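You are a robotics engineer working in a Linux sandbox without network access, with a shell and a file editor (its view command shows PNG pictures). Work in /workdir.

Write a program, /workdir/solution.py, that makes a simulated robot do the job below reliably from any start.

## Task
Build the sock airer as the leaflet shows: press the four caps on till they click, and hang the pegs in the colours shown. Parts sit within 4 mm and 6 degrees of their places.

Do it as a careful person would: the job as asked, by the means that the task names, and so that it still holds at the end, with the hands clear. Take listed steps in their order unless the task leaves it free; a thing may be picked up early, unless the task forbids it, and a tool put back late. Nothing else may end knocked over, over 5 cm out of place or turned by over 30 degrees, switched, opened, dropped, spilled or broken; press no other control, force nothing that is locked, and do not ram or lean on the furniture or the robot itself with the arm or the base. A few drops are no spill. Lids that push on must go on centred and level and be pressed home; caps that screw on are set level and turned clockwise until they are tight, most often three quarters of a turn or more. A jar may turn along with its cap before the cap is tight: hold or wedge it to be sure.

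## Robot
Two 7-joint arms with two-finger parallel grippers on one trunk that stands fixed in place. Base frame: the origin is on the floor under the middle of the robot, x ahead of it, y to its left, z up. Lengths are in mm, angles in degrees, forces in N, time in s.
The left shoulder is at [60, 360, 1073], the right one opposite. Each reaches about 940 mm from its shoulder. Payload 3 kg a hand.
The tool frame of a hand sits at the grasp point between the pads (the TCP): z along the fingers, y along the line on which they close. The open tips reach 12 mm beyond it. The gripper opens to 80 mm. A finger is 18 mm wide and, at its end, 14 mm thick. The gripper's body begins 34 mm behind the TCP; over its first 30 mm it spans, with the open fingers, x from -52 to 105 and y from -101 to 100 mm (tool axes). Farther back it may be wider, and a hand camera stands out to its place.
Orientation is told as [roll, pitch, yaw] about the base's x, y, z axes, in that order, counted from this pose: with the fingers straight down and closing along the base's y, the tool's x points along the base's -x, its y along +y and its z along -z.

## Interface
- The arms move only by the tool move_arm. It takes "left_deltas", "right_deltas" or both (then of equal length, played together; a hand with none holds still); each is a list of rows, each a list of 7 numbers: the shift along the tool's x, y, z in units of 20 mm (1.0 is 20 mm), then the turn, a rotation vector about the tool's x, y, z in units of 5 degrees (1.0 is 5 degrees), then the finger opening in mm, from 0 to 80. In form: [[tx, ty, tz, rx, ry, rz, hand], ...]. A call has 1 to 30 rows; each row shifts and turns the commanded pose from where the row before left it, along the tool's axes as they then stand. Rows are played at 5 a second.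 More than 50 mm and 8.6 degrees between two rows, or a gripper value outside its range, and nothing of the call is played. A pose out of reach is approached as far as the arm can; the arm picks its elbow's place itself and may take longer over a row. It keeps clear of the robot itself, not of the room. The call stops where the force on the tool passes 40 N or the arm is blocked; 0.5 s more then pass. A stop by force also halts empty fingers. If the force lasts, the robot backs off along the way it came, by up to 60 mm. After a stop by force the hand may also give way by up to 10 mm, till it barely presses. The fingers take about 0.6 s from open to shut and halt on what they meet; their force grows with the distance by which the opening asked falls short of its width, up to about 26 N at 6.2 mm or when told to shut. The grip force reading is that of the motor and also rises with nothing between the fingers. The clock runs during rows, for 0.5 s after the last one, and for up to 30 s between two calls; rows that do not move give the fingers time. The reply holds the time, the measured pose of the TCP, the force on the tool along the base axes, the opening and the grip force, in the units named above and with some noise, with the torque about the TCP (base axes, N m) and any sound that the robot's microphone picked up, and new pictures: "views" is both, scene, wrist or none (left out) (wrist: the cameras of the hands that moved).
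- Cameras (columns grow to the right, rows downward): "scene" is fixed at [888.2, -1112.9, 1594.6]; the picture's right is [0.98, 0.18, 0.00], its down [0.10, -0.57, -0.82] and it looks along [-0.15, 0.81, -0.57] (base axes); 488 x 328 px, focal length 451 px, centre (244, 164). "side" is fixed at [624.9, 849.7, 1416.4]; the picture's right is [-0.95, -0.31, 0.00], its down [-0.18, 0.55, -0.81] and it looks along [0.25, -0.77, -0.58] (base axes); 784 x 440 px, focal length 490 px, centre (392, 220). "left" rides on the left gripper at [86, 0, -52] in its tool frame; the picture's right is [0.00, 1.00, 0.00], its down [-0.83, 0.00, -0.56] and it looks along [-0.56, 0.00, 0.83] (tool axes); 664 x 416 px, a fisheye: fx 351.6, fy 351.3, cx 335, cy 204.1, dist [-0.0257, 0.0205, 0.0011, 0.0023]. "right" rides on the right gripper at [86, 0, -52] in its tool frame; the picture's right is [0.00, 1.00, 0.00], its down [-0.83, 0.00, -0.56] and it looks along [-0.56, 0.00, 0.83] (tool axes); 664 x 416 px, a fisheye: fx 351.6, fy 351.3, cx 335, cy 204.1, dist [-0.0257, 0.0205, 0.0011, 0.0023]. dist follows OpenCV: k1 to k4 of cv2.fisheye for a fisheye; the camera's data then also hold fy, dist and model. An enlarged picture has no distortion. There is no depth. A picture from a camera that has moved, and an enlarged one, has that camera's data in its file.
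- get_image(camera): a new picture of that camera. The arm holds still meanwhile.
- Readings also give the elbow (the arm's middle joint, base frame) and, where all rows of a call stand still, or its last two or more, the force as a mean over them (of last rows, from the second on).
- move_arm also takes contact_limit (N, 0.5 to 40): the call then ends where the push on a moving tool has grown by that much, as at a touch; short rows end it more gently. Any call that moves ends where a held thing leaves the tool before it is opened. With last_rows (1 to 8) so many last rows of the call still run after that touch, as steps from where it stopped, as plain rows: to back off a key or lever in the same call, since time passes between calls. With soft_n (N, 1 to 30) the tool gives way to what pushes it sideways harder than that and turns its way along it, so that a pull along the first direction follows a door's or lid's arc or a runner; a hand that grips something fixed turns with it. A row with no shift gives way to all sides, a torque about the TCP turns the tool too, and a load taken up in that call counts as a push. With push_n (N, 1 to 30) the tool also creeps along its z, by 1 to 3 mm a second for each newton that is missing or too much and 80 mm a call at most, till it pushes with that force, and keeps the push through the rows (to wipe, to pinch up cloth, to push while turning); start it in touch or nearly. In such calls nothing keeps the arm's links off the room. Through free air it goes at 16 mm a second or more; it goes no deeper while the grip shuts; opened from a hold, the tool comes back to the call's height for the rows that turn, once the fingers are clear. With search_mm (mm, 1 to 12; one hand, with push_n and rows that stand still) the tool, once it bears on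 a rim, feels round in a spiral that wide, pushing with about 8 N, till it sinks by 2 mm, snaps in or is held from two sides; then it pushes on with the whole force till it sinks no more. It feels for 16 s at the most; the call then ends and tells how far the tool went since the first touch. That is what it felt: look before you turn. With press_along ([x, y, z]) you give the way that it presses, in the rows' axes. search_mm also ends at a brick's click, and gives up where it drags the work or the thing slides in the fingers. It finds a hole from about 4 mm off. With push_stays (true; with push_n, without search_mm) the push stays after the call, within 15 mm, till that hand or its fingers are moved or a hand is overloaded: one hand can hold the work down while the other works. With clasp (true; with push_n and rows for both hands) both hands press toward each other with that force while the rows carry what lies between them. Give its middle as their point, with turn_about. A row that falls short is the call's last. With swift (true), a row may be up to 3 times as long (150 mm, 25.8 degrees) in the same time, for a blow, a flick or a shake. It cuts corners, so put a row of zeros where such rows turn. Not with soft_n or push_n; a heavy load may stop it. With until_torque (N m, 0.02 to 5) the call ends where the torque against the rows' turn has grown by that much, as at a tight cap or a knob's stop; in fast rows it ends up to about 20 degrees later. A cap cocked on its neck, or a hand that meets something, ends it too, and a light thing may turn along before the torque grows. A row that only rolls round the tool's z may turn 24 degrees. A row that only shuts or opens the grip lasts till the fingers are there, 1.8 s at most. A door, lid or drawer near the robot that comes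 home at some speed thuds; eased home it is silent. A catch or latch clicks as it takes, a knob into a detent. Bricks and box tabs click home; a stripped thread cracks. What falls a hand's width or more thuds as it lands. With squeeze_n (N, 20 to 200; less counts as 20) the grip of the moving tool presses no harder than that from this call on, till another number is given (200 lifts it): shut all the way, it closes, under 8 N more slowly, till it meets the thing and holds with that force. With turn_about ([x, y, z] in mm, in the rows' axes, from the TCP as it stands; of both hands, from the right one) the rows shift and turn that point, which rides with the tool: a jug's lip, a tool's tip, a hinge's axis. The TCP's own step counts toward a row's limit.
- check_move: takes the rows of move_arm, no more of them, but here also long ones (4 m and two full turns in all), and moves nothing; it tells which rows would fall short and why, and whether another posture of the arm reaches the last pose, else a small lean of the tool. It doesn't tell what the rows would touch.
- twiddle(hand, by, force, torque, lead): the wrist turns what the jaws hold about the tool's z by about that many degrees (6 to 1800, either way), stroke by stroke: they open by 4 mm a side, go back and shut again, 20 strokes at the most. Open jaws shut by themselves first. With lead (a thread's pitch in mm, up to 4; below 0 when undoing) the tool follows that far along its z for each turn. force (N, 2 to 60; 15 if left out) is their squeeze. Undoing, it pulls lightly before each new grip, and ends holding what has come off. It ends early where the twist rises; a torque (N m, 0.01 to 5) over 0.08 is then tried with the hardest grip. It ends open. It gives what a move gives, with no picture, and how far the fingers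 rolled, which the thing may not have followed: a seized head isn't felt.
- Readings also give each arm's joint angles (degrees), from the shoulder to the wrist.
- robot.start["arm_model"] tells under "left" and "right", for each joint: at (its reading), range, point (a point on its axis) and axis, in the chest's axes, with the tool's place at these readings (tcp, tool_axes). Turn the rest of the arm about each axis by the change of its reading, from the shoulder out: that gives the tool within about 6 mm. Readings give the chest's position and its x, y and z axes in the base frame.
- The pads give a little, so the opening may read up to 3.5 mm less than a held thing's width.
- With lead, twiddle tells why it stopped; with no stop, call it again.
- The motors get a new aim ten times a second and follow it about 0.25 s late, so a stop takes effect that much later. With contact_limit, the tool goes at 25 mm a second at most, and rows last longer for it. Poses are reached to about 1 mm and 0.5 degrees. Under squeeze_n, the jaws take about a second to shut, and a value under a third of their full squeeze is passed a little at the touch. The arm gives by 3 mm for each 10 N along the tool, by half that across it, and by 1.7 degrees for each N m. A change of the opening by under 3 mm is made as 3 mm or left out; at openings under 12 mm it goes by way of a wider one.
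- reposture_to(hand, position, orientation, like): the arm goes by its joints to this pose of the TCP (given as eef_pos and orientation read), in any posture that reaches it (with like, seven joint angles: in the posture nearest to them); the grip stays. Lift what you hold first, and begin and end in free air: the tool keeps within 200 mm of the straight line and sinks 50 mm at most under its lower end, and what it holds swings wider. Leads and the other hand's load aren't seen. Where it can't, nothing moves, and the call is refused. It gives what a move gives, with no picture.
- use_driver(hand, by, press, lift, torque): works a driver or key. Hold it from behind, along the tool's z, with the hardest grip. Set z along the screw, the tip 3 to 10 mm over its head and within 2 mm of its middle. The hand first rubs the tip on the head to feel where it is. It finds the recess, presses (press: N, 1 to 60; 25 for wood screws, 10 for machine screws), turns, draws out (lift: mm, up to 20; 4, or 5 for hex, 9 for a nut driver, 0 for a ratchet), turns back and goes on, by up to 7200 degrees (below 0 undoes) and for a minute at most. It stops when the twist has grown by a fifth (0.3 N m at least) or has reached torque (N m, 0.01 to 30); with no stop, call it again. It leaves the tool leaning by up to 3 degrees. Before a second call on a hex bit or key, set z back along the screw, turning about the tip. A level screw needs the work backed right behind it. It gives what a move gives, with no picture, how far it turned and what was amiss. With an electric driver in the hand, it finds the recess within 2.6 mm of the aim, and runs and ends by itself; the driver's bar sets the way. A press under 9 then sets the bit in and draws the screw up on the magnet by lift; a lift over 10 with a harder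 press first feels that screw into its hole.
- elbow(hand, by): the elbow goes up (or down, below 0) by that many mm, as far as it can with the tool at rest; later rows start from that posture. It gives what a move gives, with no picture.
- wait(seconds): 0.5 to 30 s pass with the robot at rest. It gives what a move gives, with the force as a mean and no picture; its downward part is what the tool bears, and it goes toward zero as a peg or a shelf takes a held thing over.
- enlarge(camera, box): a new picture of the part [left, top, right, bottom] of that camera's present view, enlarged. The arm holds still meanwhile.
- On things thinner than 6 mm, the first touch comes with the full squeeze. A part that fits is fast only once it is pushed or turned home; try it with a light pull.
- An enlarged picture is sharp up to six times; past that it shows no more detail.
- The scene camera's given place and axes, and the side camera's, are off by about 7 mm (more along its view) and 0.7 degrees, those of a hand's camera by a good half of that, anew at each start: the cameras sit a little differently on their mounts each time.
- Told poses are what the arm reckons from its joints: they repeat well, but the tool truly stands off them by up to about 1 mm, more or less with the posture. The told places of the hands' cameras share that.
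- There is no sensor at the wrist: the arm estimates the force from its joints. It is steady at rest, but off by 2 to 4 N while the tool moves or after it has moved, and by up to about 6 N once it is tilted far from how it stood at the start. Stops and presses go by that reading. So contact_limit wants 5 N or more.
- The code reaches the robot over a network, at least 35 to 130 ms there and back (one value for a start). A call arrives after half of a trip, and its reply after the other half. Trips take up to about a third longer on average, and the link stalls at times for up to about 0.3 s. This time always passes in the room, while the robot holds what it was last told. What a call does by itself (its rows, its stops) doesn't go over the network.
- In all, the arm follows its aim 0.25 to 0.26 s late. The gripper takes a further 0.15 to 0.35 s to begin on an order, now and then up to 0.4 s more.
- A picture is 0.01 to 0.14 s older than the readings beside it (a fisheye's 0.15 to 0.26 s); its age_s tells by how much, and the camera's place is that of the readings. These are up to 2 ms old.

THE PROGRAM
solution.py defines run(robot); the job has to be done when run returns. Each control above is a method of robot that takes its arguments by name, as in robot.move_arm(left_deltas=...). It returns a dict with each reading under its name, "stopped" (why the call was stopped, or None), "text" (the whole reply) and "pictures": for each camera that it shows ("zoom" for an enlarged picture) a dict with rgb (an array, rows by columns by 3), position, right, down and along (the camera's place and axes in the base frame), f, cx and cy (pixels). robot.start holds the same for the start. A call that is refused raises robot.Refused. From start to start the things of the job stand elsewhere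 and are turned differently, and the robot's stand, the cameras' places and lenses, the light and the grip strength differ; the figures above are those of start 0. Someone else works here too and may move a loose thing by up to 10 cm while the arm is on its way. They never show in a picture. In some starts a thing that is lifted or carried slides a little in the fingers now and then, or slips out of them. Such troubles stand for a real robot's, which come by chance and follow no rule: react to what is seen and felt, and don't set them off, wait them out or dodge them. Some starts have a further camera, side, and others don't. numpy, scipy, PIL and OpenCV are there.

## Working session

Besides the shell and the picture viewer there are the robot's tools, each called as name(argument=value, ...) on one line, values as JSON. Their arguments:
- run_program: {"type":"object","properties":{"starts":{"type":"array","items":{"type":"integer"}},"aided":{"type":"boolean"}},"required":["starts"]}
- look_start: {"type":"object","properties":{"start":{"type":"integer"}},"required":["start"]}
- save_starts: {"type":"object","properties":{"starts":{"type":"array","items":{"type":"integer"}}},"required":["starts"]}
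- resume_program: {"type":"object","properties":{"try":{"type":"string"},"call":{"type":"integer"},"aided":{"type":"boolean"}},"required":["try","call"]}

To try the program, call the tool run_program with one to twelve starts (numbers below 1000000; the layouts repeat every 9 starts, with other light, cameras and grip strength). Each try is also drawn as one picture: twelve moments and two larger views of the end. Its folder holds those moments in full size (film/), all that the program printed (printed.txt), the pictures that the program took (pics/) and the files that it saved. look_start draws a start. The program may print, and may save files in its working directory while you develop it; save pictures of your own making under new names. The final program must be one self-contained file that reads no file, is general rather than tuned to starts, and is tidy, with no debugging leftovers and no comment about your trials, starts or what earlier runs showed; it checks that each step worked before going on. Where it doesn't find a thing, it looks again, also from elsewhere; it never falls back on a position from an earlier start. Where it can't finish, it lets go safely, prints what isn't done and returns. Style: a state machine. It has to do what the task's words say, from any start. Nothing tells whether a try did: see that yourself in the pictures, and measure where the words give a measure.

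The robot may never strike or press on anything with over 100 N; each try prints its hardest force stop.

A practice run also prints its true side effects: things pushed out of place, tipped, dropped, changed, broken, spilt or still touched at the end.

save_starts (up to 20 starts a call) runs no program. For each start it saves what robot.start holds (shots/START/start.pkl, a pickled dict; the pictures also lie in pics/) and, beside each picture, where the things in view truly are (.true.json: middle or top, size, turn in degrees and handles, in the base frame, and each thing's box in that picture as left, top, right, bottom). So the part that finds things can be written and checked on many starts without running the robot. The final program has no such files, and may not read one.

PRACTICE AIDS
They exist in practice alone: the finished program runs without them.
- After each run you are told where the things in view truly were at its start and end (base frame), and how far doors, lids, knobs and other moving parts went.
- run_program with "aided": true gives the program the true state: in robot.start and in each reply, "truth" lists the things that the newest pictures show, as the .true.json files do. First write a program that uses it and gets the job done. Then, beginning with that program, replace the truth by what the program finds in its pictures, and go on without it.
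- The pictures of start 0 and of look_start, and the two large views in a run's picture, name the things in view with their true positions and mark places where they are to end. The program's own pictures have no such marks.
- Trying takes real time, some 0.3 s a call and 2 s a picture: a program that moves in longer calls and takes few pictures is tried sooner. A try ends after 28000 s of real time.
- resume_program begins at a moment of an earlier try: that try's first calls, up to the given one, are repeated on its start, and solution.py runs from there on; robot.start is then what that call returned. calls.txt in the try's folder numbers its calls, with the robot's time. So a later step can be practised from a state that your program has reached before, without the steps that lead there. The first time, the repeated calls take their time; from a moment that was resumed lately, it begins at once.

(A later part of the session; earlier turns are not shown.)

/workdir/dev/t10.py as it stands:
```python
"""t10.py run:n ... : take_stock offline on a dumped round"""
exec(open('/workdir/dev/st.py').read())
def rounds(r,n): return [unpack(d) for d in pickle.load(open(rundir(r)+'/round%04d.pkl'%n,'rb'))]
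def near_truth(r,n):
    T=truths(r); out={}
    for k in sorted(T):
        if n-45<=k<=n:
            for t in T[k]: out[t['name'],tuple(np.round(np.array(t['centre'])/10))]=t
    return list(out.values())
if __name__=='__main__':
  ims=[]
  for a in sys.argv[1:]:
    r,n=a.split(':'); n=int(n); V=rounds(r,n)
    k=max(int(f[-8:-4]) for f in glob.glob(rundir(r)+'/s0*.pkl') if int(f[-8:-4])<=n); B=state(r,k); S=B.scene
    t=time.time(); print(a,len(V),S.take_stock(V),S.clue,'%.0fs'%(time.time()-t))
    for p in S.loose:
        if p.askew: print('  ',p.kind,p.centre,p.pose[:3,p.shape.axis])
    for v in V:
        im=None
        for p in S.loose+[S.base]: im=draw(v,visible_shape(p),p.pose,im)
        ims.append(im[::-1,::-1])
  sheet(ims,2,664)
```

```bash
cd /workdir; cat src/i_builder.py
```

```text
# --------------------------------------------------------------------------
# The state machine
# --------------------------------------------------------------------------

LOOKOUTS = ((630, 310, 1030, 15), (660, 180, 1060, -15))
ASIDE = ((0, 0), (40, -150), (40, 150), (90, 40))
SEATED = {"leg": (2, 2, 0.5, 1.5, 1.5, 1), "rail": (3, 3, 1, 0.1, 1, 1.5), "bar": (3, 3, 1, 0.1, 1, 1.5),
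          "cap": (1.5, 1.5, 3, 1, 1, 0.01), "peg": (1.5, 1.5, 3, 2, 2, 0.01)}
PLAY = {"leg": (4, 4, 0.01, 1, 1, 1), "rail": (4, 4, 0.01, 0.01, 0.01, 2), "bar": (4, 4, 0.01, 0.01, 0.01, 2)}
HOPS = (0, 2.5, -2.5, 5, -5)      # tries at a seat, along the line of sight, where the camera is least sure
MOST_VIEWS = 11
MOST_SETBACKS = 12       # in a row, with no part fitted in between
MOST_DETOURS = 24        # likewise: moves of parts or of the base that fit nothing


class State(Enum):
    LOOK_ROUND = auto()
    READ_LEAFLET = auto()
    TAKE_STOCK = auto()
    LOOK_CLOSER = auto()
    CHOOSE = auto()
    BRING_HOME = auto()
    MOVE_BASE = auto()
    RETRIEVE = auto()
    MAKE_ROOM = auto()
    NUDGE = auto()
    FISH = auto()
    SIGHT_SEAT = auto()
    REACH = auto()
    GRASP = auto()
    LAY_DOWN = auto()
    ALIGN = auto()
    INSERT = auto()
    PRESS = auto()
    RELEASE = auto()
    VERIFY = auto()
    TAMP = auto()
    RECOVER = auto()
    GIVE_UP = auto()
    INSPECT = auto()
    FINISH = auto()
    DONE = auto()


class Builder:
    """Each state is the method of the same name, which gives the next state."""

    def __init__(self, robot):
        self.robot = robot
        self.arms = [Arm(robot, "right"), Arm(robot, "left")]
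        self.scene = Scene()
        self.planner, self.hauler = Planner(self.scene, self.arms), Hauler(self.scene, self.arms)
        self.views, self.stale = [], True
        self.transfer = self.haul = self.stray = self.catch = self.failed = None
        self.setbacks = self.detours = self.searches = self.tries = 0

    def run(self, state=State.LOOK_ROUND):
        while state is not State.DONE:
            try:
                state = getattr(self, state.name.lower())()
            except (Trouble, self.robot.Refused) as trouble:
                print(f"Setback in {state.name}: {trouble}")
                self.setbacks, self.failed = self.setbacks + 1, state
                state = State.RECOVER if self.setbacks < MOST_SETBACKS else State.GIVE_UP

    def travel(self, arm, target, opening=None):
        for other in self.arms:
            if other is not arm:
                self.park(other)
        arm.go(*self.planner.route(arm, target), rest=2, opening=opening)

    def park(self, arm):
        if not arm.parked:
            arm.go(*self.planner.route(arm, arm.parking))

    def go_to_lookout(self, arm, lookout, opening):
        (x, y, z, lean), (dx, dy) = lookout, ASIDE[self.searches % len(ASIDE)]
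        self.travel(arm, pose_of((x + dx, arm.side * (y + dy), z), hand_axes(0, lean)), opening)

    # ---- finding out how things stand

    def look_round(self):
        self.views = self.views if self.searches else []
        for arm in self.arms:
            self.go_to_lookout(arm, LOOKOUTS[0], 80)
            if not arm.calibrated:
                arm.calibrate()
            down = arm.look()
            arm.table_tone = down.table_tone = commonest_tone(down)
            self.go_to_lookout(arm, LOOKOUTS[1], 80)
            self.views += [down, arm.look()]
        return State.TAKE_STOCK if self.scene.jobs else State.READ_LEAFLET

    def read_leaflet(self):
        for arm, view in zip(self.arms[::-1], self.views[::-2]):
            for window in plan_windows(view):
                self.go_to_lookout(arm, LOOKOUTS[1], 80)
                colours = read_plan(arm.enlarge(window))
                if colours:
                    print("Pegs from left to right:", colours)
                    self.scene.jobs = leaflet_jobs(colours)
                    return State.TAKE_STOCK
        self.searches += 1
        raise Trouble("the leaflet's plan is not to be seen")

    def take_stock(self):
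        self.searches += 1
        self.views = self.views[-MOST_VIEWS:]
        missing = self.scene.take_stock(self.views)
        if missing:
            print("Not seen yet:", ", ".join(f"{colour} {kind}" for kind, colour in missing))
        has_clue = self.scene.clue is not None
        if self.searches == 1 and (has_clue or missing and self.scene.fitted):
            return State.LOOK_CLOSER
        if missing and self.searches < len(ASIDE) and not any(part.askew for part in self.scene.loose):
            return State.LOOK_CLOSER if has_clue and self.searches % 2 else State.LOOK_ROUND
        self.stale, self.searches = False, 0
        return State.CHOOSE

    def look_closer(self):
        """Looks from three sides at where a missing part seems to be, or else into the tray."""
        point = self.scene.base.centre if self.scene.clue is None else self.scene.clue
        for yaws in ((60, 90, 120), (-30, 0, 30), (-60, -90, -120)):
            self.views.append(self.look_at(point, 230, self.arms, None, yaws))
        return State.TAKE_STOCK

    def choose(self):
        if self.stale:
            return State.LOOK_ROUND
        scene, planner, job = self.scene, self.planner, self.scene.next_job
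        if job is None:
            return State.INSPECT
        self.detours += 1
        if self.detours > MOST_DETOURS + self.setbacks:
            return State.GIVE_UP
        if job.part:
            return self.tamp_again(job)
        astray = self.hauler.way_home()
        if not scene.fitted:
            if astray:
                return State.BRING_HOME
            self.transfer = planner.laying_aside(planner.caps_shut_in())
            if self.transfer:
                return State.REACH
        parts = [part for part in scene.parts_for(job) if not part.askew]
        fallen = [part for part in scene.loose if part.askew and (self.setbacks < 6 or part.is_like(job) and not parts)]
        if fallen:
            self.stray = max(fallen, key=lambda part: part.centre[2])
            return State.RETRIEVE
        if not parts:
            self.setbacks += 3       # each search for it has been thorough
            raise Trouble(f"there is no part for the {job.name}")
        with scene.airer_at(SITE if astray else scene.base.pose):
            self.transfer = planner.direct(job, parts) or planner.relay(job, parts)
        if not self.transfer:
            self.stray = parts[self.setbacks % len(parts)]
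            return State.RETRIEVE
        if astray:
            return State.BRING_HOME
        return State.SIGHT_SEAT if self.transfer.job and job.kind in ("leg", "rail", "bar") else State.REACH

    # ---- moving the base

    def bring_home(self):
        way = self.hauler.way_home()
        in_the_way = self.hauler.parts_in(way)
        if not in_the_way:
            return self.haul_toward(way[0])
        self.transfer, self.stray = self.planner.laying_aside(in_the_way, self.hauler.sweep(way)), in_the_way[0]
        return State.REACH if self.transfer else State.RETRIEVE

    def haul_toward(self, site):
        self.haul = self.hauler.haul(site)
        if not self.haul:
            raise Trouble("no hand can move the base")
        return State.MOVE_BASE

    def find_base(self, view, reach, pivot=None):
        base = self.scene.base
        fit = fit_shape([(view, base.shape)], base.colour, base.pose, FLAT, reach, pivot=pivot,
                        blockers=self.scene.boxes(base))
        if not fit.good(0.45):
            raise Trouble("the base is not where it was")
        self.scene.move_base(fit.pose)

    def move_base(self):
        haul, base, bare = self.haul, self.scene.base, not self.scene.fitted
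        arm = haul.arm
        self.travel(arm, raised(base.pose @ haul.clear, 80), haul.opening)
        if bare:
            self.find_base(arm.look(), 7)
        arm.go(raised(base.pose @ haul.clear, 25))
        if arm.feel(base.pose @ haul.clear)["stopped"]:
            raise Trouble("the fingers met something over the base")
        if haul.shuts:
            arm.grip(0)
        way = [slid(base.pose, haul.site, share) @ haul.bearing for share in np.linspace(0, 1, 31)]
        stopped = arm.follow(way, step=10, turning=4)["stopped"]
        reached = arm.pose @ inverse(haul.bearing)
        self.scene.move_base(flat_pose(*reached[:2, 3], TABLE, heading(reached[:3, 0])))
        if haul.shuts:
            arm.grip(haul.opening)
        arm.go(base.pose @ haul.clear, raised(base.pose @ haul.clear, 80), step=16, rest=2)
        if stopped:
            raise Trouble("the base does not slide")
        if not bare:
            return State.LOOK_ROUND
        self.find_base(arm.look(), 16)
        return State.CHOOSE

    # ---- getting at a part that has fallen on something, or lies out of reach

    def retrieve(self):
        keep_out = self.hauler.sweep(self.hauler.way_home())
        self.transfer = self.planner.laying_aside([self.stray], keep_out)
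        if self.transfer:
            return State.REACH
        self.catch = Angler(self.scene, self.stray).catch(self.arms)
        self.transfer = self.catch and self.catch.landing(self.planner, keep_out)
        return State.FISH if self.transfer else State.MAKE_ROOM

    def make_room(self):
        """Takes away a peg that is in the hand's way, or nudges the part, or moves the airer."""
        scene, part = self.scene, self.stray
        pegs = scene.pegs_round(part)
        blocked = pegs and Angler(scene, part, pegs).catch(self.arms)
        if not blocked:
            self.catch = Nudger(scene, part).catch(self.arms)
            if self.catch:
                return State.NUDGE
            blocked = pegs and Nudger(scene, part, pegs).catch(self.arms)
        if blocked:
            return self.take_away(min(pegs, key=blocked.room_from))
        way = way_to_free(part, self.hauler, Angler) or way_to_free(part, self.hauler, Nudger) or self.hauler.way_home()
        if not way:
            raise Trouble(f"no hand can fetch the {part.colour} {part.kind}")
        return self.haul_toward(way[0])

    def take_away(self, peg):
        if peg in self.scene.fitted:
            self.scene.unhang(peg)
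        self.transfer = self.planner.laying_aside([peg], self.hauler.sweep(self.hauler.way_home()))
        if not self.transfer:
            raise Trouble(f"the {peg.colour} peg is in the way")
        return State.REACH

    def wriggle_in(self):
        arm, way_out = self.catch.arm, self.catch.way_out
        self.travel(arm, way_out[-1], self.catch.touch.opening)
        return arm.thread(way_out[::-1], 10)

    def wriggle_out(self):
        arm = self.catch.arm
        if not any(arm.thread(self.catch.way_out, limit) for limit in (10, 20, 30)):
            raise Trouble(f"the {arm.name} hand is hemmed in")

    def nudge(self):
        self.wriggle_in()
        self.wriggle_out()
        self.stale = True
        return State.CHOOSE

    def fish(self):
        arm, part = self.catch.arm, self.catch.part
        if self.wriggle_in():
            arm.grip(0)
            if 7 < arm.opening < part.shape.width + 8:
                self.take_hold()
            else:
                arm.grip(self.catch.touch.opening)
        self.wriggle_out()
        if not arm.load:
            raise Trouble(f"the fingers missed the {part.kind}")
        part.askew = True
        return State.LAY_DOWN

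    # ---- fetching a part

    def find_fitted(self, job, view, pivot):
        """Sees where a part that is already on really stands, round that point."""
        part = job.part
        fit = fit_shape([(view, part.shape)], part.colour, part.pose, PLAY[part.kind], 6, pivot=pivot,
                        blockers=self.scene.boxes(part))
        if not fit.good(0.45):
            raise Trouble(f"the {job.name} is not where it was")
        part.pose = fit.pose

    def look_at(self, point, distance, arms, part, yaws=range(0, 360, 30)):
        arm, tool = self.planner.viewpoint(point, distance, arms, self.scene.boxes(part), yaws)
        self.travel(arm, tool)
        return arm.look()

    def sight_seat(self):
        """A leg or slat in the hand spoils the view of its seat, so that is looked at first."""
        job, arms = self.transfer.job, [self.transfer.arm]
        if job.kind == "leg":
            mouth = place(self.scene.goal(job), SINK["leg"] * UP)
            self.find_base(self.look_at(mouth, 150, arms, self.scene.base), 6, mouth)
        for support in job.on:
            pin = self.scene.pin(job, support.part)
            self.find_fitted(support, self.look_at(pin, 150, arms, support.part), pin)
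        return State.REACH

    def reach(self):
        transfer, scene = self.transfer, self.scene
        arm, part = transfer.arm, transfer.part
        self.travel(arm, transfer.pick @ BACKED_OFF, transfer.first_opening)
        view = arm.look()
        fit = refit_closely(part, view, scene.boxes(part))
        if not fit.good(0.5 if self.setbacks or part.askew else 0.7):
            raise Trouble(f"the {part.kind} is not where it was")
        shift, angle = apart(part.pose, fit.pose)
        part.pose = fit.pose
        if shift > 12 or angle > 15:
            return State.CHOOSE
        fingers = place(transfer.pick, finger_balls(transfer.first_opening)[:, :3])
        for other in scene.loose:
            if other is not part and Boxes(other.boxes).distance(fingers).min() < 10:
                fit = refit(other, view, 4, scene.boxes(other))
                other.pose = fit.pose if fit.good(0.7, 60) else other.pose
        transfer.first_opening = self.planner.roomiest_opening(transfer)
        return State.GRASP

    def grasp(self):
        transfer = self.transfer
        arm, part = transfer.arm, transfer.part
        for aside in (0, 1.3, -1.3):
            pick = transfer.pick @ pose_of(aside * Y)
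            arm.go(pick @ pose_of(-25 * UP), step=14, rest=2, opening=transfer.first_opening)
            arm.settle(pick @ pose_of(-25 * UP))
            stopped = arm.feel(pick)["stopped"]
            if not stopped:
                arm.settle(pick)
                break
            if "blocked" in stopped:
                raise Trouble(f"the {arm.name} arm met something on its way to the {part.kind}")
            if part.askew and apart(arm.pose, pick)[0] < 4:
                break
        else:
            raise Trouble(f"the fingers met something beside the {part.kind}")
        arm.grip(0)
        if not arm.holds(transfer.grasp.width or part.shape.width):
            raise Trouble(f"the fingers missed the {part.kind}")
        self.take_hold(aside)
        arm.go(raised(arm.pose, self.planner.lift_for(part) or LIFT[part.kind]), step=14)
        self.tries = 0
        return State.ALIGN if transfer.job else State.LAY_DOWN

    def take_hold(self, aside=0.0):
        transfer = self.transfer
        arm, part = transfer.arm, transfer.part
        transfer.origin = part.pose = part.pose @ transfer.first_twist
        arm.load, arm.hold, arm.span = part, pose_of(aside * Y) @ inverse(arm.pose) @ part.pose, arm.opening

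    def lay_down(self):
        transfer = self.transfer
        arm, part = transfer.arm, transfer.part
        down = transfer.spot @ transfer.last_twist @ inverse(arm.hold)
        self.travel(arm, raised(down, LIFT[part.kind]))
        arm.feel(raised(down, -0.5))
        arrived = apart(arm.pose, down)[0] < 3
        self.let_go(arm, transfer.last_opening)
        may_roll = part.kind in ("cap", "peg") and transfer.spot[2, 2] < 0.9
        self.stale |= part.askew or may_roll or not arrived
        part.pose, part.askew = transfer.spot, False
        return State.CHOOSE

    def let_go(self, arm, opening):
        arm.load = None
        arm.grip(opening)
        arm.go(arm.pose @ BACKED_OFF, step=14, rest=2)

    # ---- fitting it

    def seat_pose(self, height=0.0):
        """The tool's pose with the held part that high above its seat."""
        transfer = self.transfer
        return raised(self.scene.goal(transfer.job) @ transfer.last_twist @ inverse(transfer.arm.hold), height)

    def find_support(self, view):
        job, base = self.transfer.job, self.scene.base
        seat = self.scene.goal(job)[:3, 3]
        if job.kind == "leg":
            # This view is too flat to tell how far off the socket is, so it counts sideways only.
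            before, side = base.pose, self.transfer.arm.pose[:3, 1]
            self.find_base(view, 6, seat)
            self.scene.move_base(shifted(before, side * (side @ (self.scene.goal(job)[:3, 3] - seat))))
        elif job.kind in ("cap", "peg"):
            self.find_fitted(job.on[0], view, np.r_[seat[:2], job.on[0].part.centre[2]])

    def align(self):
        arm, part = self.transfer.arm, self.transfer.part
        hover = SINK[part.kind] + HOVER
        self.travel(arm, self.seat_pose(hover))
        for _ in range(3):
            view = arm.look()
            arm.find_load(view, self.scene.boxes(part))
            self.find_support(view)
            shift, angle = apart(arm.pose, self.seat_pose(hover))
            if shift < 2.5 and angle < 2:
                return State.INSERT
            arm.go(self.seat_pose(hover), step=8, rest=2)
        raise Trouble(f"the {part.kind} cannot be lined up")

    def insert(self):
        arm, part = self.transfer.arm, self.transfer.part
        seat = shifted(self.seat_pose(), HOPS[self.tries] * np.cross(arm.pose[:3, 1], UP))
        mouth = raised(seat, SINK[part.kind] + 5)
        arm.clicked = False
        arm.go(mouth, step=8)
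        arm.settle(mouth)
        for limit in (12, 12, 16):
            arm.feel(raised(seat, -1), limit, step=3)
            short = arm.pose[2, 3] - seat[2, 3]
            if short < (6 if part.kind == "cap" else 2.5):
                return State.PRESS if part.kind == "cap" else State.RELEASE
            seat[:2, 3] = arm.pose[:2, 3]       # a chamfer may have led the part aside
        self.tries += 1
        arm.go(raised(seat, SINK[part.kind] + HOVER), step=8, rest=2)
        if self.tries == len(HOPS):
            raise Trouble(f"the {part.kind} does not go in")
        return State.ALIGN

    def press(self):
        self.transfer.arm.press((13, 22))
        return State.RELEASE

    def release(self):
        transfer = self.transfer
        self.scene.forget(transfer.part)
        transfer.job.part, transfer.job.clicked = transfer.part, transfer.arm.clicked
        transfer.part.pose = self.scene.goal(transfer.job)
        self.let_go(transfer.arm, transfer.last_opening)
        return State.VERIFY

    def is_seated(self, job, view):
        part, goal = job.part, self.scene.goal(job)
        fit = fit_shape([(view, part.shape)], part.colour, goal, SEATED[part.kind], 5, goal[:3, :3],
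                        blockers=self.scene.boxes(part))
        offset = (fit.pose - goal)[:3, 3] * (1, 1, 0.6)      # heights are less well seen from above
        return fit.good(0.45, 12) and np.linalg.norm(offset) < 5 and apart(fit.pose, goal)[1] < 4

    def confirm(self, job, view):
        """Checks that the job's part is in its place: in this view or, in doubt, from above."""
        part = job.part
        if not self.is_seated(job, view):
            top = place(part.pose, part.shape.corners[:, 2].max() * UP)
            if not self.is_seated(job, self.look_at(top, max(130, part.shape.corners[:, 0].max() * 1.5), self.arms, part)):
                job.part, job.done = None, False
                raise Trouble(f"the {job.name} is not in its place")

    def verify(self):
        job, arm = self.transfer.job, self.transfer.arm
        self.confirm(job, arm.look())
        if job.kind == "cap" and not job.clicked:
            return State.TAMP
        job.done, self.setbacks, self.detours = True, 0, 0
        print("Fitted the", job.name)
        return State.CHOOSE

    def tamp(self):
        """Presses on a cap with the tips of the shut fingers."""
        arm, job, cap = self.transfer.arm, self.transfer.job, self.transfer.part
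        arm.clicked = False
        if apart(arm.pose, self.seat_pose() @ BACKED_OFF)[0] > 10:
            self.travel(arm, self.seat_pose() @ BACKED_OFF)
        axes = arm.pose[:3, :3]
        edge = (FINGER_HALF * np.clip(-axes[2, 0] / 0.05, -1, 1), 0, TIP)
        touch = pose_of(place(cap.pose, CAP_HEIGHT * UP), axes) @ pose_of(np.negative(edge))
        arm.grip(0)
        arm.go(raised(touch, 10), step=10)
        arm.settle(raised(touch, 8))
        arm.press((20, 30))
        arm.go(raised(touch, 10), step=10)
        arm.go(self.seat_pose() @ BACKED_OFF, step=14, rest=4, opening=self.transfer.last_opening)
        job.clicked |= arm.clicked
        if not job.clicked:
            job.part = None
            raise Trouble("the cap does not click")
        return State.VERIFY

    def tamp_again(self, job):
        self.transfer = self.planner.direct(job, [job.part])
        if not self.transfer:
            raise Trouble(f"no hand can get at the {job.name}")
        self.transfer.arm.hold = inverse(self.transfer.grasp.pose)
        return State.TAMP

    # ---- setbacks, and the end

    def recover(self):
        transfer = self.transfer
        if transfer and transfer.arm.load:
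            arm = transfer.arm
            if not arm.still_holds():
                if transfer.job and apart(arm.pose, self.seat_pose())[0] < SINK[transfer.job.kind] + HOVER + 10:
                    return State.RELEASE
            elif self.failed is not State.LAY_DOWN:
                self.stale = True
                transfer.job, transfer.spot = None, transfer.origin
                transfer.last_twist, transfer.last_opening = np.eye(4), transfer.first_opening
                return State.LAY_DOWN
        self.stale = True
        for arm in self.arms:
            self.get_clear(arm)
        if transfer:
            self.scene.forget(transfer.part)
        self.transfer = None
        return State.CHOOSE

    def get_clear(self, arm):
        """Sets down what the hand still holds, and draws it back from whatever it is close to."""
        if arm.load and arm.still_holds():
            arm.follow([raised(arm.pose, TABLE - arm.load.skin[:, 2].min())], contact_limit=6, step=5)
        arm.load = None
        if arm.asked == 0:
            arm.grip(arm.opening + 12)
        if hand_room(arm.pose, arm.opening, Boxes(self.scene.boxes())) < 10:
            arm.follow([arm.pose @ BACKED_OFF], step=14)

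    def give_up(self):
        """The other caps and pegs can still go on if one of them cannot; all else ends the job."""
        job = self.scene.next_job
        if not job or job.kind not in ("cap", "peg"):
            return State.FINISH
        print("Giving up on the", job.name)
        job.given_up, self.setbacks, self.detours = True, 0, 0
        return State.RECOVER

    def inspect(self):
        """Looks the finished airer over, and closely at any part that seems amiss."""
        scene = self.scene
        if any(arm.popped for arm in self.arms):
            print("A cap may have come loose.")
            for arm in self.arms:
                arm.popped = False
            for job in scene.jobs:
                job.done &= job.kind != "cap"
            return State.CHOOSE
        arm, tool = self.planner.viewpoint(place(scene.base.pose, 200 * UP), 230, self.arms, [], (0, 180))
        self.travel(arm, tool, 80)
        view = arm.look()
        for job in scene.jobs:
            if job.done and job.kind in ("cap", "peg"):
                self.confirm(job, view)
        return State.FINISH

    def finish(self):
        for step, arm in itertools.product((self.get_clear, self.park), self.arms):
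            try:
                step(arm)
            except (Trouble, self.robot.Refused) as trouble:
                print("While clearing the hands:", trouble)
        undone = [job.name for job in self.scene.jobs if not job.done] if self.scene.jobs else ["whole airer"]
        print("Not done: " + ", ".join(undone) if undone else "The airer is built.")
        return State.DONE


def run(robot):
    Builder(robot).run()
```

```bash
cd /workdir/dev; cat t24.py; cat dbg.py; cat mk.py; cat lg.sh; cat show.sh; cat ed.py
```

```text
exec(open('/workdir/dev/t10.py').read().split("if __name__")[0])
exec(open('/workdir/dev/st.py').read())
import glob
def shading(table, base, walls):
    xs,ys=np.arange(-92,93,2.),np.arange(-148,149,2.)
    points=place(base.pose,grid(xs,ys,(TRAY_FLOOR+8,))).reshape(len(xs),len(ys),3)
    tot=W=0; ims=[]
    for s in table.sights:
        px=s.view.pixels(points); tone=s.view.sample(px,s.tone)
        free=((s.at(s.range_to(walls+s.view.hand),px)>2e3)&s.view.frames(px,2)&(likeness(tone,'teal')>.5))
        free=cv2.erode(free.astype(np.float32),np.ones((3,3)))
        blur=lambda im,k: cv2.GaussianBlur(im*free,(0,0),k)/(cv2.GaussianBlur(free,(0,0),k)+1e-3)
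        l=tone[...,2]; rough=np.abs(blur(l,.8)-blur(l,2.5))
        w=free*np.sqrt(s.weight(points,px))
        tot=tot+w*np.log(blur(rough,2)+.004); W=W+w
    k=lambda im: cv2.GaussianBlur(im.astype(np.float32),(0,0),2.5)
    return points,k(tot-W*np.log(.004))/(k(W)+.1*np.median(W))
if __name__=='__main__':
  ims=[]
  for r in range(200,209):
    f=sorted(glob.glob('/workdir/runs/029_start%d/round*'%r))[-1]; n=int(f[-8:-4]); B=state('029_%d'%r,n); S=B.scene; V=rounds('029_%d'%r,n)
    t=time.time(); table=TableMap(V,S.base.boxes)
    P,m=shading(table,S.base,[(p,h+2) for p,h in S.base.boxes[1:]])
    peaks=np.argwhere((m==cv2.dilate(m,np.ones((11,11))))&(m>.4)); peaks=sorted(map(tuple,peaks),key=lambda c:-m[c])[:7]
    print(r,[round(float(m[c]),2) for c in peaks],time.time()-t)
    v=V[5]; im=np.clip(v.sample(v.pixels(cv2.resize(P,None,fx=2.5,fy=2.5)))*1.5,0,255).astype(np.uint8)[...,::-1].copy()
    for k,c in enumerate(peaks): cv2.putText(im,str(k),(int(c[1]*2.5)+12,int(c[0]*2.5)),0,.4,(255,255,255)); cv2.circle(im,(int(c[1]*2.5+1),int(c[0]*2.5+1)),1,(0,0,255),-1)
    ims.append(np.hstack([im,cv2.cvtColor(cv2.resize(np.clip(m*130,0,255).astype(np.uint8),None,fx=2.5,fy=2.5),cv2.COLOR_GRAY2BGR)]))
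  ims.append(ims[0]*0)
  cv2.imwrite('/workdir/view/a.png',np.vstack([np.hstack(ims[k:k+2]) for k in range(0,10,2)]))
# ---- development logging
import pickle, time, sys, base64
np.set_printoptions(precision=1, suppress=True, linewidth=200)
LOG = open('log.txt', 'w')
_print = print
def log(*a):
    _print(*a, file=LOG, flush=True)
def print(*a):
    log('  PRINT', *a)
    if not str(a[0]).startswith(('Fitted', 'Pegs')): _print(*a)
class Spy:
    def __init__(s, robot): s.r = robot; s.n = 0; s.t = 0; s.Refused = robot.Refused; s.start = robot.start; s.truth = []; s.state = ''; s.best = s.troubles = 0; s.told = set()
    def __getattr__(s, name):
        f = getattr(s.r, name)
        def call(**k):
            s.n += 1
            r = f(**k); s.t = r.get('time', s.t)
            if r.get('truth') and r.get('pictures'):
                s.truth = r['truth']
                with open('truth.pkl', 'ab') as out: pickle.dump((s.n, s.t, s.truth), out)
                B = getattr(s, 'B', None) if 'B' in s.__dict__ else None
                if B and B.scene.jobs and B.scene.base and s.state != 'look_round':
                    for t in s.truth:
                        P = [p for p in B.scene.airer + B.scene.loose if p.kind in t['name'].split()[-1] and (p.kind != 'peg' or p.colour in t['name'])]
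                        if P:
                            p = min(P, key=lambda p: np.linalg.norm(p.centre - t['centre'])); key = tuple(np.round(np.array(t['centre']) / 8))
                            if np.linalg.norm(p.centre - t['centre']) > (2.5 if any(a.load is p for a in B.arms) else 7) and key not in s.told:
                                s.told.add(key); log('   !! #%d' % s.n, t['name'], 'is at', t['centre'], 'model', p.centre, 'HELD' if any(a.load is p for a in B.arms) else '')
            if name == 'move_arm':
                h = 'left' if 'left_deltas' in k else 'right'
                extra = [l for l in r['text'].split('\n') if not l.startswith(('left_', 'right_', 'time', 'chest', 'left j', 'right j', 'stops so', 'truth'))]
                o = k.get('contact_limit', '')
                if o or r['stopped'] or r.get('heard') or r[h + '_grip_width'] < 1 or np.abs(np.array(k[h + '_deltas'])).max() == 0:
                    log('   #%d t=%.0f' % (s.n, s.t), h[0], o, r[h + '_eef_pos'], 'F', r[h + '_ft_force'], 'w', r[h + '_grip_width'], 'STOP' if 'as much as was asked' in str(r['stopped']) else 'STOPPED ' + r['stopped'][:150] if r['stopped'] else '', 'HEARD ' + r['heard'] if r.get('heard') else '')
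            return r
        return call
_fit = fit_shape
def shape_name(shape):
    return next((k for k, v in SHAPES.items() if v is shape), 'peg_above' if shape is PEG_ABOVE_BLOCK else 'other')
def pack(v):
    d = dict(v.__dict__); d['rgb'] = cv2.imencode('.png', v.rgb.astype(np.uint8))[1]; return d
def fit_shape(sights, colour, pose, slack, reach=5.0, frame=np.eye(3), pivot=None, blockers=()):
    f = _fit(sights, colour, pose, slack, reach, frame, pivot, blockers)
    SPY.best = max(SPY.best, f.support) if SPY.state == 'align' and frame[0, 0] != 1 else 0
    if SPY.state not in ('take_stock', 'look_round') and colour:
        v, shape = sights[0]; c = shape.centre if pivot is None else place(inverse(pose), pivot); kind = shape_name(shape)
        at = place(f.pose, shape.centre if kind != 'peg_above' else SHAPES['peg'].centre)
        T = [t for t in SPY.truth if kind[:3] in t['name'].split()[-1]]
        e = min((at - t['centre'] for t in T), key=np.linalg.norm, default=None)
        if not hasattr(v, 'number'):
            v.number = SPY.n; pickle.dump(pack(v), open('v%04d.pkl' % SPY.n, 'wb'))
        with open('fits.pkl', 'ab') as out:
            pickle.dump(dict(n=v.number, state=SPY.state, kind=kind, colour=colour, pose=pose, slack=slack, reach=reach, frame=frame, pivot=pivot, blockers=list(blockers), fit=(f.pose, f.support, f.seen)), out)
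        if not (SPY.state == 'align' and frame[0, 0] != 1): log('   fit #%d %s %.2f/%d e%.1f' % (v.number, kind, f.support, f.seen, f.ends), 'moved', place(f.pose, c) - place(pose, c), Rotation.from_matrix(f.pose[:3, :3] @ pose[:3, :3].T).as_rotvec(degrees=True), '' if e is None or np.linalg.norm(e) > 30 else 'err %s' % e)
    return f
_find_load = Arm.find_load
def find_load(a, view, blockers):
    h = a.hold; n = SPY.fits = 0; t = time.process_time()
    _find_load(a, view, blockers)
    d = a.hold @ inverse(h); at = a.load.centre
    T = [t for t in SPY.truth if a.load.kind[:3] in t['name'].split()[-1]]
    e = min((at - t['centre'] for t in T), key=np.linalg.norm, default=None)
    log('   load #%d %s best %.2f' % (SPY.n, a.load.kind, SPY.best), 'slid', d[:3, 3], Rotation.from_matrix(d[:3, :3]).as_rotvec(degrees=True), '' if e is None or np.linalg.norm(e) > 30 else 'err %s' % e, 'cpu %.1f' % (time.process_time() - t))
    SPY.best = 0
Arm.find_load = find_load
def dump_state(B):
    keep = B.robot, B.views; B.robot = None; B.views = []
    for a in B.arms: a.robot = None
    def plain(o, memo):
        if id(o) in memo: return memo[id(o)]
        if isinstance(o, State): return {'__s': o.name}
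        if isinstance(o, (list, tuple)): return type(o)(plain(x, memo) for x in o)
        if type(o).__name__ in ('Builder', 'Arm', 'Kinematics', 'Scene', 'Part', 'Job', 'Transfer', 'Planner', 'Grasp', 'Haul', 'Hauler', 'Catch', 'Touches'):
            d = memo[id(o)] = {'__c': type(o).__name__}
            for k, v in o.__dict__.items(): d[k] = plain(v, memo)
            return d
        return o
    pickle.dump(plain(B, {}), open('s%04d.pkl' % SPY.n, 'wb'))
    B.robot, B.views = keep
    for a in B.arms: a.robot = B.robot
def load_state(data):
    def build(o, memo):
        if id(o) in memo: return memo[id(o)]
        if isinstance(o, (list, tuple)): return type(o)(build(x, memo) for x in o)
        if isinstance(o, dict) and '__s' in o: return State[o['__s']]
        if isinstance(o, dict) and '__c' in o:
            x = memo[id(o)] = object.__new__(globals()[o['__c']])
            for k, v in o.items():
                if k != '__c': x.__dict__[k] = build(v, memo)
            return x
        return o
    return build(data, {})
class Halt(BaseException): pass
def traced(name):
    f = getattr(Builder, name)
    def g(B):
        SPY.state = name; SPY.B = B; t = time.process_time()
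        if name in ('choose', 'recover', 'align', 'reach', 'retrieve'): dump_state(B)
        if name == 'choose' and sum(j.done for j in B.scene.jobs) >= STOP_AFTER: raise Halt
        if name == 'take_stock': pickle.dump([pack(v) for v in B.views], open('round%04d.pkl' % SPY.n, 'wb')); dump_state(B)
        log('%s #%d t=%.0f' % (name.upper(), SPY.n, SPY.t))
        try: r = f(B)
        except Trouble as e:
            log('  TROUBLE', e)
            SPY.troubles += 1
            if SPY.troubles >= STOP_SETBACKS: print('halt', name, e); raise Halt
            _print('#%d' % SPY.n, end=' ')
            raise
        if name == 'take_stock': log('  STOCK', dict(Counter(p.kind for p in B.scene.loose)), 'base', B.scene.base.pose[:2, 3], round(heading(B.scene.base.pose[:3, 0])), 'cpu %.0f' % (time.process_time() - t))
        if r.name == 'MOVE_BASE': log('  HAUL', B.haul.arm.name, B.scene.base.pose[:2, 3], round(heading(B.scene.base.pose[:3, 0])), '->', B.haul.site[:2, 3], round(heading(B.haul.site[:3, 0])), 'cpu %.0f' % (time.process_time() - t))
        if r.name in ('FISH', 'NUDGE'): C = B.catch; log('  WAY', C.arm.name, len(C.way_out), C.way_out[1][:3, 3], 'stroke', C.touch.strokes[0], 'out', C.way_out[-1][:3, 3], 'cost %.1f' % C.touch.costs[0], 'outcome', place(C.touch.outcomes[0], C.part.shape.centre), np.round(100 * C.touch.outcomes[0][:3, C.part.shape.axis]), 'cpu %.0f' % (time.process_time() - t))
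        if name in ('choose', 'retrieve', 'bring_home', 'make_room') and B.transfer and r.name in ('REACH', 'SIGHT_SEAT', 'FISH'):
            T = B.transfer; e = (B.scene.goal(T.job) if T.job else T.spot) @ T.last_twist @ T.grasp.pose
            d = lambda p: '(%d,%d) y%d l%d' % (*p[:2, 3], heading(-p[:3, 0]), np.degrees(np.arcsin(p[2, 0])))
            log('  PLAN %s %s %s -> %s %s m%d o%d/%d cpu %.0fs' % (T.arm.name, T.part.kind, d(T.pick), T.job.name if T.job else 'SPOT', d(e), T.mark, T.first_opening, T.last_opening, time.process_time() - t))
        return r
    setattr(Builder, name, g)
for _s in State:
    if _s is not State.DONE: traced(_s.name.lower())
STOP_AFTER, STOP_SETBACKS, RESUME = 99, 99, None
def FIXUP(B):
    B.scene.__dict__.setdefault("clue", None); B.transfer = None; B.detours = 0
    for a in B.arms: a.__dict__.setdefault('span', 0); a.__dict__.setdefault('popped', False)
    B.hauler = Hauler(B.scene, B.arms); B.__dict__.setdefault('stray', None); B.catch = None
    for j in B.scene.jobs: j.__dict__.setdefault('clicked', j.done)
    B.scene.block = [(p, h - (7, 7, 0) if h[:2].min() > 50 else h) for p, h in B.scene.block]

def run(robot):
    global SPY
    SPY = Spy(robot)
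    try:
        if RESUME:
            B = load_state(pickle.loads(base64.b64decode(RESUME[1]))); B.robot = SPY; SPY.n = RESUME[0]
            for a in B.arms: a.robot = SPY
            B.setbacks = 0
            FIXUP(B)
            B.run(State[RESUME[2]])
        else:
            Builder(SPY).run()
    except Halt:
        print('halted at', SPY.n)
    except Exception:
        import traceback; log(traceback.format_exc()); _print('CRASH', traceback.format_exc()[-250:])
    import resource
    log('END t=%.0f calls %d cpu %.0f rss %d' % (SPY.t, SPY.n, time.process_time(), resource.getrusage(resource.RUSAGE_SELF).ru_maxrss / 1024))

# ---- drop injection
DROPS = None     # kind -> chance per carry
SKIP = ()        # kinds that are left where they fall
import zlib
_travel = Builder.travel
def travel(B, arm, target, opening=None):
    if DROPS and arm.load and SPY.state in ('align', 'lay_down') and apart(arm.pose, target)[0] > 60:
        if 'rng' not in SPY.__dict__: SPY.rng = np.random.default_rng(zlib.crc32(np.array(SPY.start['left_eef_pos']).tobytes()) + SEED); SPY.dropped = Counter()
        job = B.transfer.job
        if job and not SPY.dropped[job.name] and SPY.rng.random() < DROPS.get(arm.load.kind, 0):
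            SPY.dropped[job.name] += 1
            for o in B.arms:
                if o is not arm: B.park(o)
            poses = [arm.pose] + paced([arm.pose] + B.planner.route(arm, target), ROW_SHIFT)
            k = int(len(poses) * SPY.rng.uniform(*DROP_SPAN)); rows = []
            for i, (a, b) in enumerate(zip(poses, poses[1:])):
                c = inverse(a) @ b
                rows.append([*c[:3, 3] / 20, *Rotation.from_matrix(c[:3, :3]).as_rotvec(degrees=True) / 5, 0 if i < k - 1 else arm.span + 14])
            rows = (rows + [[0] * 6 + [arm.span + 14]] * 3)[:k + 3]
            log('  DROP', job.name, 'row', k, 'of', len(poses), poses[min(k, len(poses) - 1)][:3, 3]); _print('drop', job.name, end='; ')
            load = arm.load; arm.load = None; arm.play(rows); arm.grip(0); arm.load = load; SPY.lost = job
            SPY.troubles -= 1
            arm.check_load()
    return _travel(B, arm, target, opening)
Builder.travel = travel
SEED, DROP_SPAN = 0, (0.1, 1.0)
_take_stock = Builder.take_stock
def take_stock(B):
    r = _take_stock(B)
    for p in B.scene.loose:
        if p.askew or p.kind in ('cap', 'peg') and not p.upright: log('  FALLEN', p.kind, p.colour, p.centre, 'axis', np.round(100 * p.pose[:3, p.shape.axis]), 'askew' * p.askew)
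    job = SPY.__dict__.get('lost')
    if job and job.kind in SKIP:
        if B.searches < 2 and r is not State.CHOOSE or B.searches == 0 and len(B.views) == 4:
            B.searches = 1
            if len(B.views) == 4: return State.LOOK_CLOSER
        B.scene.jobs.remove(job); SPY.lost = None; B.stale, B.searches, B.setbacks = False, 0, 0
        B.scene.loose = [p for p in B.scene.loose if p.upright and not p.askew]
        return State.CHOOSE
    return r
Builder.take_stock = take_stock
"""mk.py STOP_AFTER STOP_SETBACKS [run call STATE]"""
import sys,ld,base64,glob
s=ld.source()+'\n\n'+open('/workdir/dev/dbg.py').read()
s+='\nSTOP_AFTER, STOP_SETBACKS = %s, %s\n'%tuple(sys.argv[1:3])
if len(sys.argv)>3:
    f=glob.glob('/workdir/runs/%s/s%04d.pkl'%(sys.argv[3].replace('_','_start'),int(sys.argv[4])))[0]
    s+='RESUME = (%s, %r, %r)\n'%(sys.argv[4],base64.b64encode(open(f,'rb').read()),sys.argv[5])
import os
s+=os.environ.get('X','')+'\n'
open('/workdir/solution.py','w').write(s)
#!/bin/bash
# lg.sh run_start [width] : compact log
f=$(ls -d /workdir/runs/${1/_/_start}* | head -1)/log.txt
sed -e "s/  */ /g; s/\[ /[/g" $f | grep -v -E "^(REACH|GRASP|LAY_DOWN|RELEASE|VERIFY|INSERT|CHOOSE)| PRINT Fitted" | cut -c1-${2:-200}
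show () 
{ 
    ./lg.sh $1 140 | awk -v a="$2" -v b="$3" '{ if (match($0,/#[0-9]+/)) n=substr($0,RSTART+1,RLENGTH-1)+0; if (n>=a && n<=b) print }' | grep -v -E "^(ALIGN|SIGHT)"
}
def sub(f,a,b,n=1):
    s=open('/workdir/src/'+f).read(); assert s.count(a)>=1,(f,a); assert n!=1 or s.count(a)==1,(f,a,s.count(a)); open('/workdir/src/'+f,'w').write(s.replace(a,b))
def span(f,start,end,b):
    """replace from start up to (not including) end"""
    s=open('/workdir/src/'+f).read(); assert s.count(start)==1,(f,start,s.count(start)); i=s.index(start); j=s.index(end,i+1) if end else len(s); open('/workdir/src/'+f,'w').write(s[:i]+b+s[j:])
```

```bash
cd /workdir/dev; cat st.py; cat sb.py; ./lg.sh 029_202 170 | sed -n 30,75p
```

```text
"""offline access to dumped states"""
exec(open('/workdir/dev/ov.py').read().split("if __name__")[0])
import time
_s=open('/workdir/dev/dbg.py').read(); exec(_s[_s.index('def load_state'):_s.index('class Halt')])
exec(_s[_s.index('def FIXUP'):_s.index('def run(robot)')])
def state(r,n):
    B=load_state(pickle.load(open(rundir(r)+'/s%04d.pkl'%n,'rb'))); FIXUP(B); return B
def dsc(p): return '(%d,%d,%d) y%d l%d'%(*p[:3,3],heading(-p[:3,0]),np.degrees(np.arcsin(p[2,0])))
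def plan(B,T):
    if not T: return None
    e=(B.scene.goal(T.job) if T.job else T.spot)@T.last_twist@T.grasp.pose
    return '%s %s %s -> %s %s m%d o%d/%d'%(T.arm.name,T.part.kind,dsc(T.pick),T.job.name if T.job else 'SPOT',dsc(e),T.mark,T.first_opening,T.last_opening)
"""stock benchmark: sb.py [-v] run[:n] ..."""
exec(open('/workdir/dev/t10.py').read().split("if __name__")[0])
import os
def cases(a):
    if ':' in a: r,n=a.split(':'); return [(r,int(k)) for k in n.split(',')]
    return [(a,int(f[-8:-4])) for f in sorted(glob.glob(rundir(a)+'/round*.pkl'))]
def truth_at(r,n):
    T=truths(r); out=[]; first=max([k for k in [int(l.split('#')[1].split()[0]) for l in open(rundir(r)+'/log.txt') if l.startswith(('RECOVER','LAY_DOWN'))] if k<=n]+[0])
    for k in sorted(T):
        if first<k<=n: out+=[t for t in T[k] if not any(t['name']==u['name'] and np.linalg.norm(np.subtract(t['centre'],u['centre']))<4 for u in out)]
    return out
def fix(B):
    B.scene.__dict__.setdefault('clue',None); B.detours=0
    for a in B.arms: a.__dict__.setdefault('span',0)
    return B
def err(p,T):
    return min((np.linalg.norm(p.centre-t['centre']) for t in T if p.kind in t['name'].split()[-1] and (p.kind!='peg' or p.colour in t['name'])),default=-1)
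def scene_at(r,n):
    k=max(int(f[-8:-4]) for f in glob.glob(rundir(r)+'/s0*.pkl') if int(f[-8:-4])<=n); B=fix(state(r,k))
    B.scene.loose=[p for p in B.scene.loose if p.centre[2]<TABLE+47 or p.askew]
    return B
if __name__=='__main__':
    MARK={}
    def spy(name):
        f=getattr(TableMap,name)
        def g(s,p,*a,**k):
            m=f(s,p,*a,**k); MARK[id(p)]=(m,p); return m
        setattr(TableMap,name,g)
    spy('examine'); spy('examine_in_space')
    for a in sys.argv[1:]:
        for r,n in cases(a):
            V=rounds(r,n); B=scene_at(r,n); S=B.scene; T=truth_at(r,n); t=time.process_time(); MARK.clear()
            try: miss=S.take_stock(V)
            except Trouble as e: print(r,n,e); continue
            low={}
            for p in S.loose: low[p.kind]=min(low.get(p.kind,9),MARK.get(id(p),(0,))[0])
            print(r,n,'v%d'%len(V),'%.0fs'%(time.process_time()-t),' '.join('%s%.2f'%(k[0],m) for k,m in sorted(low.items())),'MISS %s'%miss if miss else '','clue' if S.clue is not None else '',
                  *['[%s%s e%.0f m%.2f]'%(p.kind,'*'*p.askew,err(p,T),MARK.get(id(p),(0,))[0]) for p in S.loose if p.askew or (err(p,T)>7 and not p.in_block) or p.kind in('cap','peg') and not p.upright or id(p) not in MARK],flush=True)
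 fit #67 base 0.73/818 e0.8 moved [-1.1 -0.1 0. ] [-0. -0. 0.1] err [-0.8 -1.7 -0.1]
 fit #67 peg 0.85/134 e0.9 moved [1.8 1.2 -4.6] [1.7 1.1 -1.1] err [-0.3 -0.1 -1. ]
 fit #67 peg 0.92/72 e0.9 moved [0. 0. -0.2] [0. 0. -0.] err [-0.3 -0.1 -1.2]
 fit #67 peg 0.82/62 e0.8 moved [0.2 -0. -0.1] [-0. -0. 0.] err [-0.1 -0.1 -1.1]
 fit #67 peg 0.55/134 e0.6 moved [2.3 0.4 -4.4] [-3.7 -1.4 -0.7] err [0.2 -1. -0.8]
 fit #67 peg 0.61/71 e0.6 moved [0. 0. -0.1] [0. 0. -0.] err [0.2 -1. -1. ]
 fit #67 peg 0.51/63 e0.4 moved [0.1 0.1 -0. ] [0. 0. -0.] err [0.3 -0.9 -0.8]
 fit #67 peg 0.87/135 e0.9 moved [-2.6 8. -4.7] [1.9 0.5 -1.1] err [-0.3 -0.1 -0.9]
 fit #67 peg 0.92/72 e0.9 moved [0. -0. -0.2] [0. 0. -0.] err [-0.3 -0.1 -1.1]
 fit #67 peg 0.81/62 e0.8 moved [0.1 0.1 -0. ] [-0. -0. 0.] err [-0.2 -0. -1. ]
 fit #67 peg 0.56/133 e0.6 moved [-2. 7. -4.6] [-4. -0.8 -0.6] err [0.3 -1.1 -0.8]
 fit #67 peg 0.62/71 e0.6 moved [-0. 0.1 -0.1] [0. 0. -0.] err [0.3 -1. -0.9]
 fit #67 peg 0.49/63 e0.4 moved [0.1 0.1 -0. ] [-0. 0. 0.] err [0.4 -1. -0.8]
 AT [706.7 45.9 753. ] heading -58 local [22.1 51.3 13. ]
 #69 t=140 l [671.6, 41.2, 777.1] F [2.9, -3.1, -1.7] w 0.0 
 #70 t=143 l 10 [703.5, 51.5, 766.2] F [2.2, -3.1, -2.5] w 0.0 STOP 
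 RESULT nudge False lean 52 stroke [56.2 12.8 0. ] from [706.7 45.9 753. ] -58
 #71 t=145 l 10 [723.6, 54.2, 765.9] F [1.2, -2.5, -2.2] w 0.0 STOP 
 #72 t=149 l 20 [672.2, 42.7, 777.9] F [2.7, -3.3, -2.1] w 0.0 
 #73 t=153 l [663.2, 7.4, 907.5] F [0.4, 0.6, -0.7] w 0.0 
 !! #74 purple dolly peg is at [745.0, 59.0, 754.0] model [819. -206.3 786. ] 
 #75 t=157 l [711.0, 38.8, 899.6] F [-2.4, 1.1, -1.2] w 0.0 
 fit #76 base 0.79/884 e0.8 moved [1. 1.7 0. ] [-0. -0. -0.2] err [0.1 -0. -0.1]
 fit #76 peg 0.38/53 e0.3 moved [9.4 -3.4 -12.1] [5.6 -4.8 4.3] 
 fit #76 peg 0.07/28 e0.1 moved [0. 0.1 0. ] [-0. 0. -0.] 
 fit #76 peg 0.82/22 e0.9 moved [0. -0. -0.] [0. -0. 0.] 
 fit #76 peg 0.36/50 e0.5 moved [7.7 0.1 -6.4] [-3.7 -1. -2.3] 
 fit #76 peg 0.39/36 e0.6 moved [-0. -0. -0.] [0. -0. 0.] 
 fit #76 peg 0.33/12 e0.4 moved [-0. -0. -0.] [-0. -0. 0.] 
 fit #76 peg 0.29/49 e0.1 moved [3. 4.4 -6.8] [1. -3.6 1.5] err [9. -17.3 11.5]
 fit #76 peg 0.38/29 e0.1 moved [0. 0. 0.] [-0. 0. -0.] err [9. -17.3 11.5]
 fit #76 peg 0.17/23 e0.2 moved [-0.1 0. -0. ] [-0. -0. -0.] err [9. -17.3 11.5]
 fit #76 peg 0.60/93 e0.6 moved [-6.1 15.5 -4.8] [-23.8 -8. -16.2] err [-0.1 -6.2 13.5]
 fit #76 peg 0.82/40 e0.9 moved [-0.1 0.1 -0. ] [0. 0. -0.] err [-0.1 -6.1 13.5]
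 fit #76 peg 0.46/52 e0.3 moved [0. -0. 0.] [-0. -0. 0.] err [-0.1 -6.2 13.5]
 fit #76 peg 0.38/52 e0.5 moved [-0.4 14.9 -14.1] [-7.1 0.5 -5.4] err [0.5 -5. 10.2]
 fit #76 peg 0.71/21 e0.7 moved [-0. 0. -0.] [-0. 0. -0.] err [0.5 -5. 10.1]
 fit #76 peg 0.24/29 e0.3 moved [-0.2 0.1 -0.1] [0. 0. -0.] err [0.4 -4.9 10. ]
 fit #76 peg 0.60/93 e0.6 moved [-1.1 13.6 -10.4] [-24.5 -7.1 -15.2] err [-0.2 -6.3 13.8]
 fit #76 peg 0.82/40 e0.9 moved [-0. 0.2 0. ] [0. 0. -0.] err [-0.2 -6.1 13.9]
 fit #76 peg 0.45/53 e0.3 moved [0. -0. 0.] [-0. -0. 0.] err [-0.1 -6.3 13.9]
 AT [744.9 52.8 767.5] heading -47 local [59.1 56.5 27.5]
 RESULT nudge predicted [750.2 55.3 753. ] -77 got [744.9 52.8 767.5] -47
 #78 t=165 l 10 [735.1, 53.9, 783.0] F [-1.1, 1.6, -0.9] w 79.8 
 #79 t=166 l [736.0, 54.5, 782.7] F [-1.0, 0.9, -1.0] w 0.0 
 #81 t=169 l 10 [740.9, 52.6, 799.1] F [-1.6, 1.6, -1.2] w 80.1 
```

```bash
cd /workdir/dev; ./lg.sh 029_202 170 | grep -v "^ fit" | awk '{ if (match($0,/#[0-9]+/)) n=substr($0,RSTART+1,RLENGTH-1)+0; if (n>=81 && n<=104) print }'; sed -n 85,93p /workdir/runs/029_start202/calls.txt | cut -c1-260
```

```text
 #81 t=169 l 10 [740.9, 52.6, 799.1] F [-1.6, 1.6, -1.2] w 80.1 
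 RESULT pinch open 80 lean 49 skew -25 aside 6 spot 38 depth 2.2 toward head w 0.0 dz -0.3 after 80.1 MISSED
 AT [745.3 60. 753.8] heading -56 local [59.8 63.8 13.8]
 #87 t=188 l [769.3, 74.5, 790.9] F [3.6, 2.6, 7.1] w 0.0 
 #88 t=190 l 10 [769.3, 74.5, 791.4] F [2.2, -1.1, 3.1] w 0.0 STOP 
 RESULT nudge False lean 37 stroke [-22.9 -44.9 0. ] from [745.3 60. 753.8] -56
 #89 t=191 l 10 [769.3, 74.4, 791.4] F [2.5, -0.8, 1.9] w 0.0 STOP 
 #90 t=192 l 20 [769.4, 74.5, 790.6] F [1.3, 4.9, 9.6] w 0.0 
 #91 t=193 l 30 [769.5, 74.2, 789.6] F [-2.2, 10.5, 17.4] w 0.0 
 TROUBLE the left hand is hemmed in
 !! #94 teal airer base is at [688.0, -30.0, 758.0] model [686. -4.3 757.9] 
 !! #94 purple dolly peg is at [748.0, 25.0, 754.0] model [819. -206.3 786. ] 
 AT [748.9 25.8 754. ] heading -65 local [63.1 29.5 14. ]
 RESULT nudge predicted [733.4 28.3 753.8] -76 got [748.9 25.8 754. ] -65
 #99 t=218 r 10 [738.2, 4.5, 766.0] F [0.2, 0.7, -0.9] w 80.1 
 #100 t=220 r [738.3, 4.6, 766.0] F [0.4, 0.7, -0.4] w 10.6 
 #101 t=222 r 10 [744.0, 6.0, 785.5] F [-0.4, -0.6, -2.2] w 10.6 
 RESULT pinch open 80 lean 43 skew 30 aside 19 spot 51 depth 4.2 toward head w 10.6 dz 0.0 after 10.6 HELD
 DROPPED peg [720.1 -65. 790. ]
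85 176.0 s get_image
86 183.7 s move_arm
87 188.5 s move_arm
88 189.6 s move_arm
89 190.9 s move_arm
90 191.8 s move_arm
91 192.8 s move_arm
92 195.2 s move_arm
93 200.3 s move_arm
```

```bash
cd /workdir/runs; grep -l "DROP .*cap" */log.txt | tr '\n' ' '; echo; grep -H "Not seen yet.*cap" */log.txt | awk -F: '{print $1}' | uniq -c; ls -d 02[5-8]* | tr '\n' ' '; cat ../dev/t10.py | head -20
```

```text
022_start1/log.txt 
025_start100 025_start101 025_start102 025_start103 025_start104 025_start105 025_start106 025_start107 025_start108 026_start103 027_start103 028_start8 """t10.py run:n ... : take_stock offline on a dumped round"""
exec(open('/workdir/dev/st.py').read())
def rounds(r,n): return [unpack(d) for d in pickle.load(open(rundir(r)+'/round%04d.pkl'%n,'rb'))]
def near_truth(r,n):
    T=truths(r); out={}
    for k in sorted(T):
        if n-45<=k<=n:
            for t in T[k]: out[t['name'],tuple(np.round(np.array(t['centre'])/10))]=t
    return list(out.values())
if __name__=='__main__':
  ims=[]
  for a in sys.argv[1:]:
    r,n=a.split(':'); n=int(n); V=rounds(r,n)
    k=max(int(f[-8:-4]) for f in glob.glob(rundir(r)+'/s0*.pkl') if int(f[-8:-4])<=n); B=state(r,k); S=B.scene
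    t=time.time(); print(a,len(V),S.take_stock(V),S.clue,'%.0fs'%(time.time()-t))
    for p in S.loose:
        if p.askew: print('  ',p.kind,p.centre,p.pose[:3,p.shape.axis])
    for v in V:
        im=None
        for p in S.loose+[S.base]: im=draw(v,visible_shape(p),p.pose,im)
```

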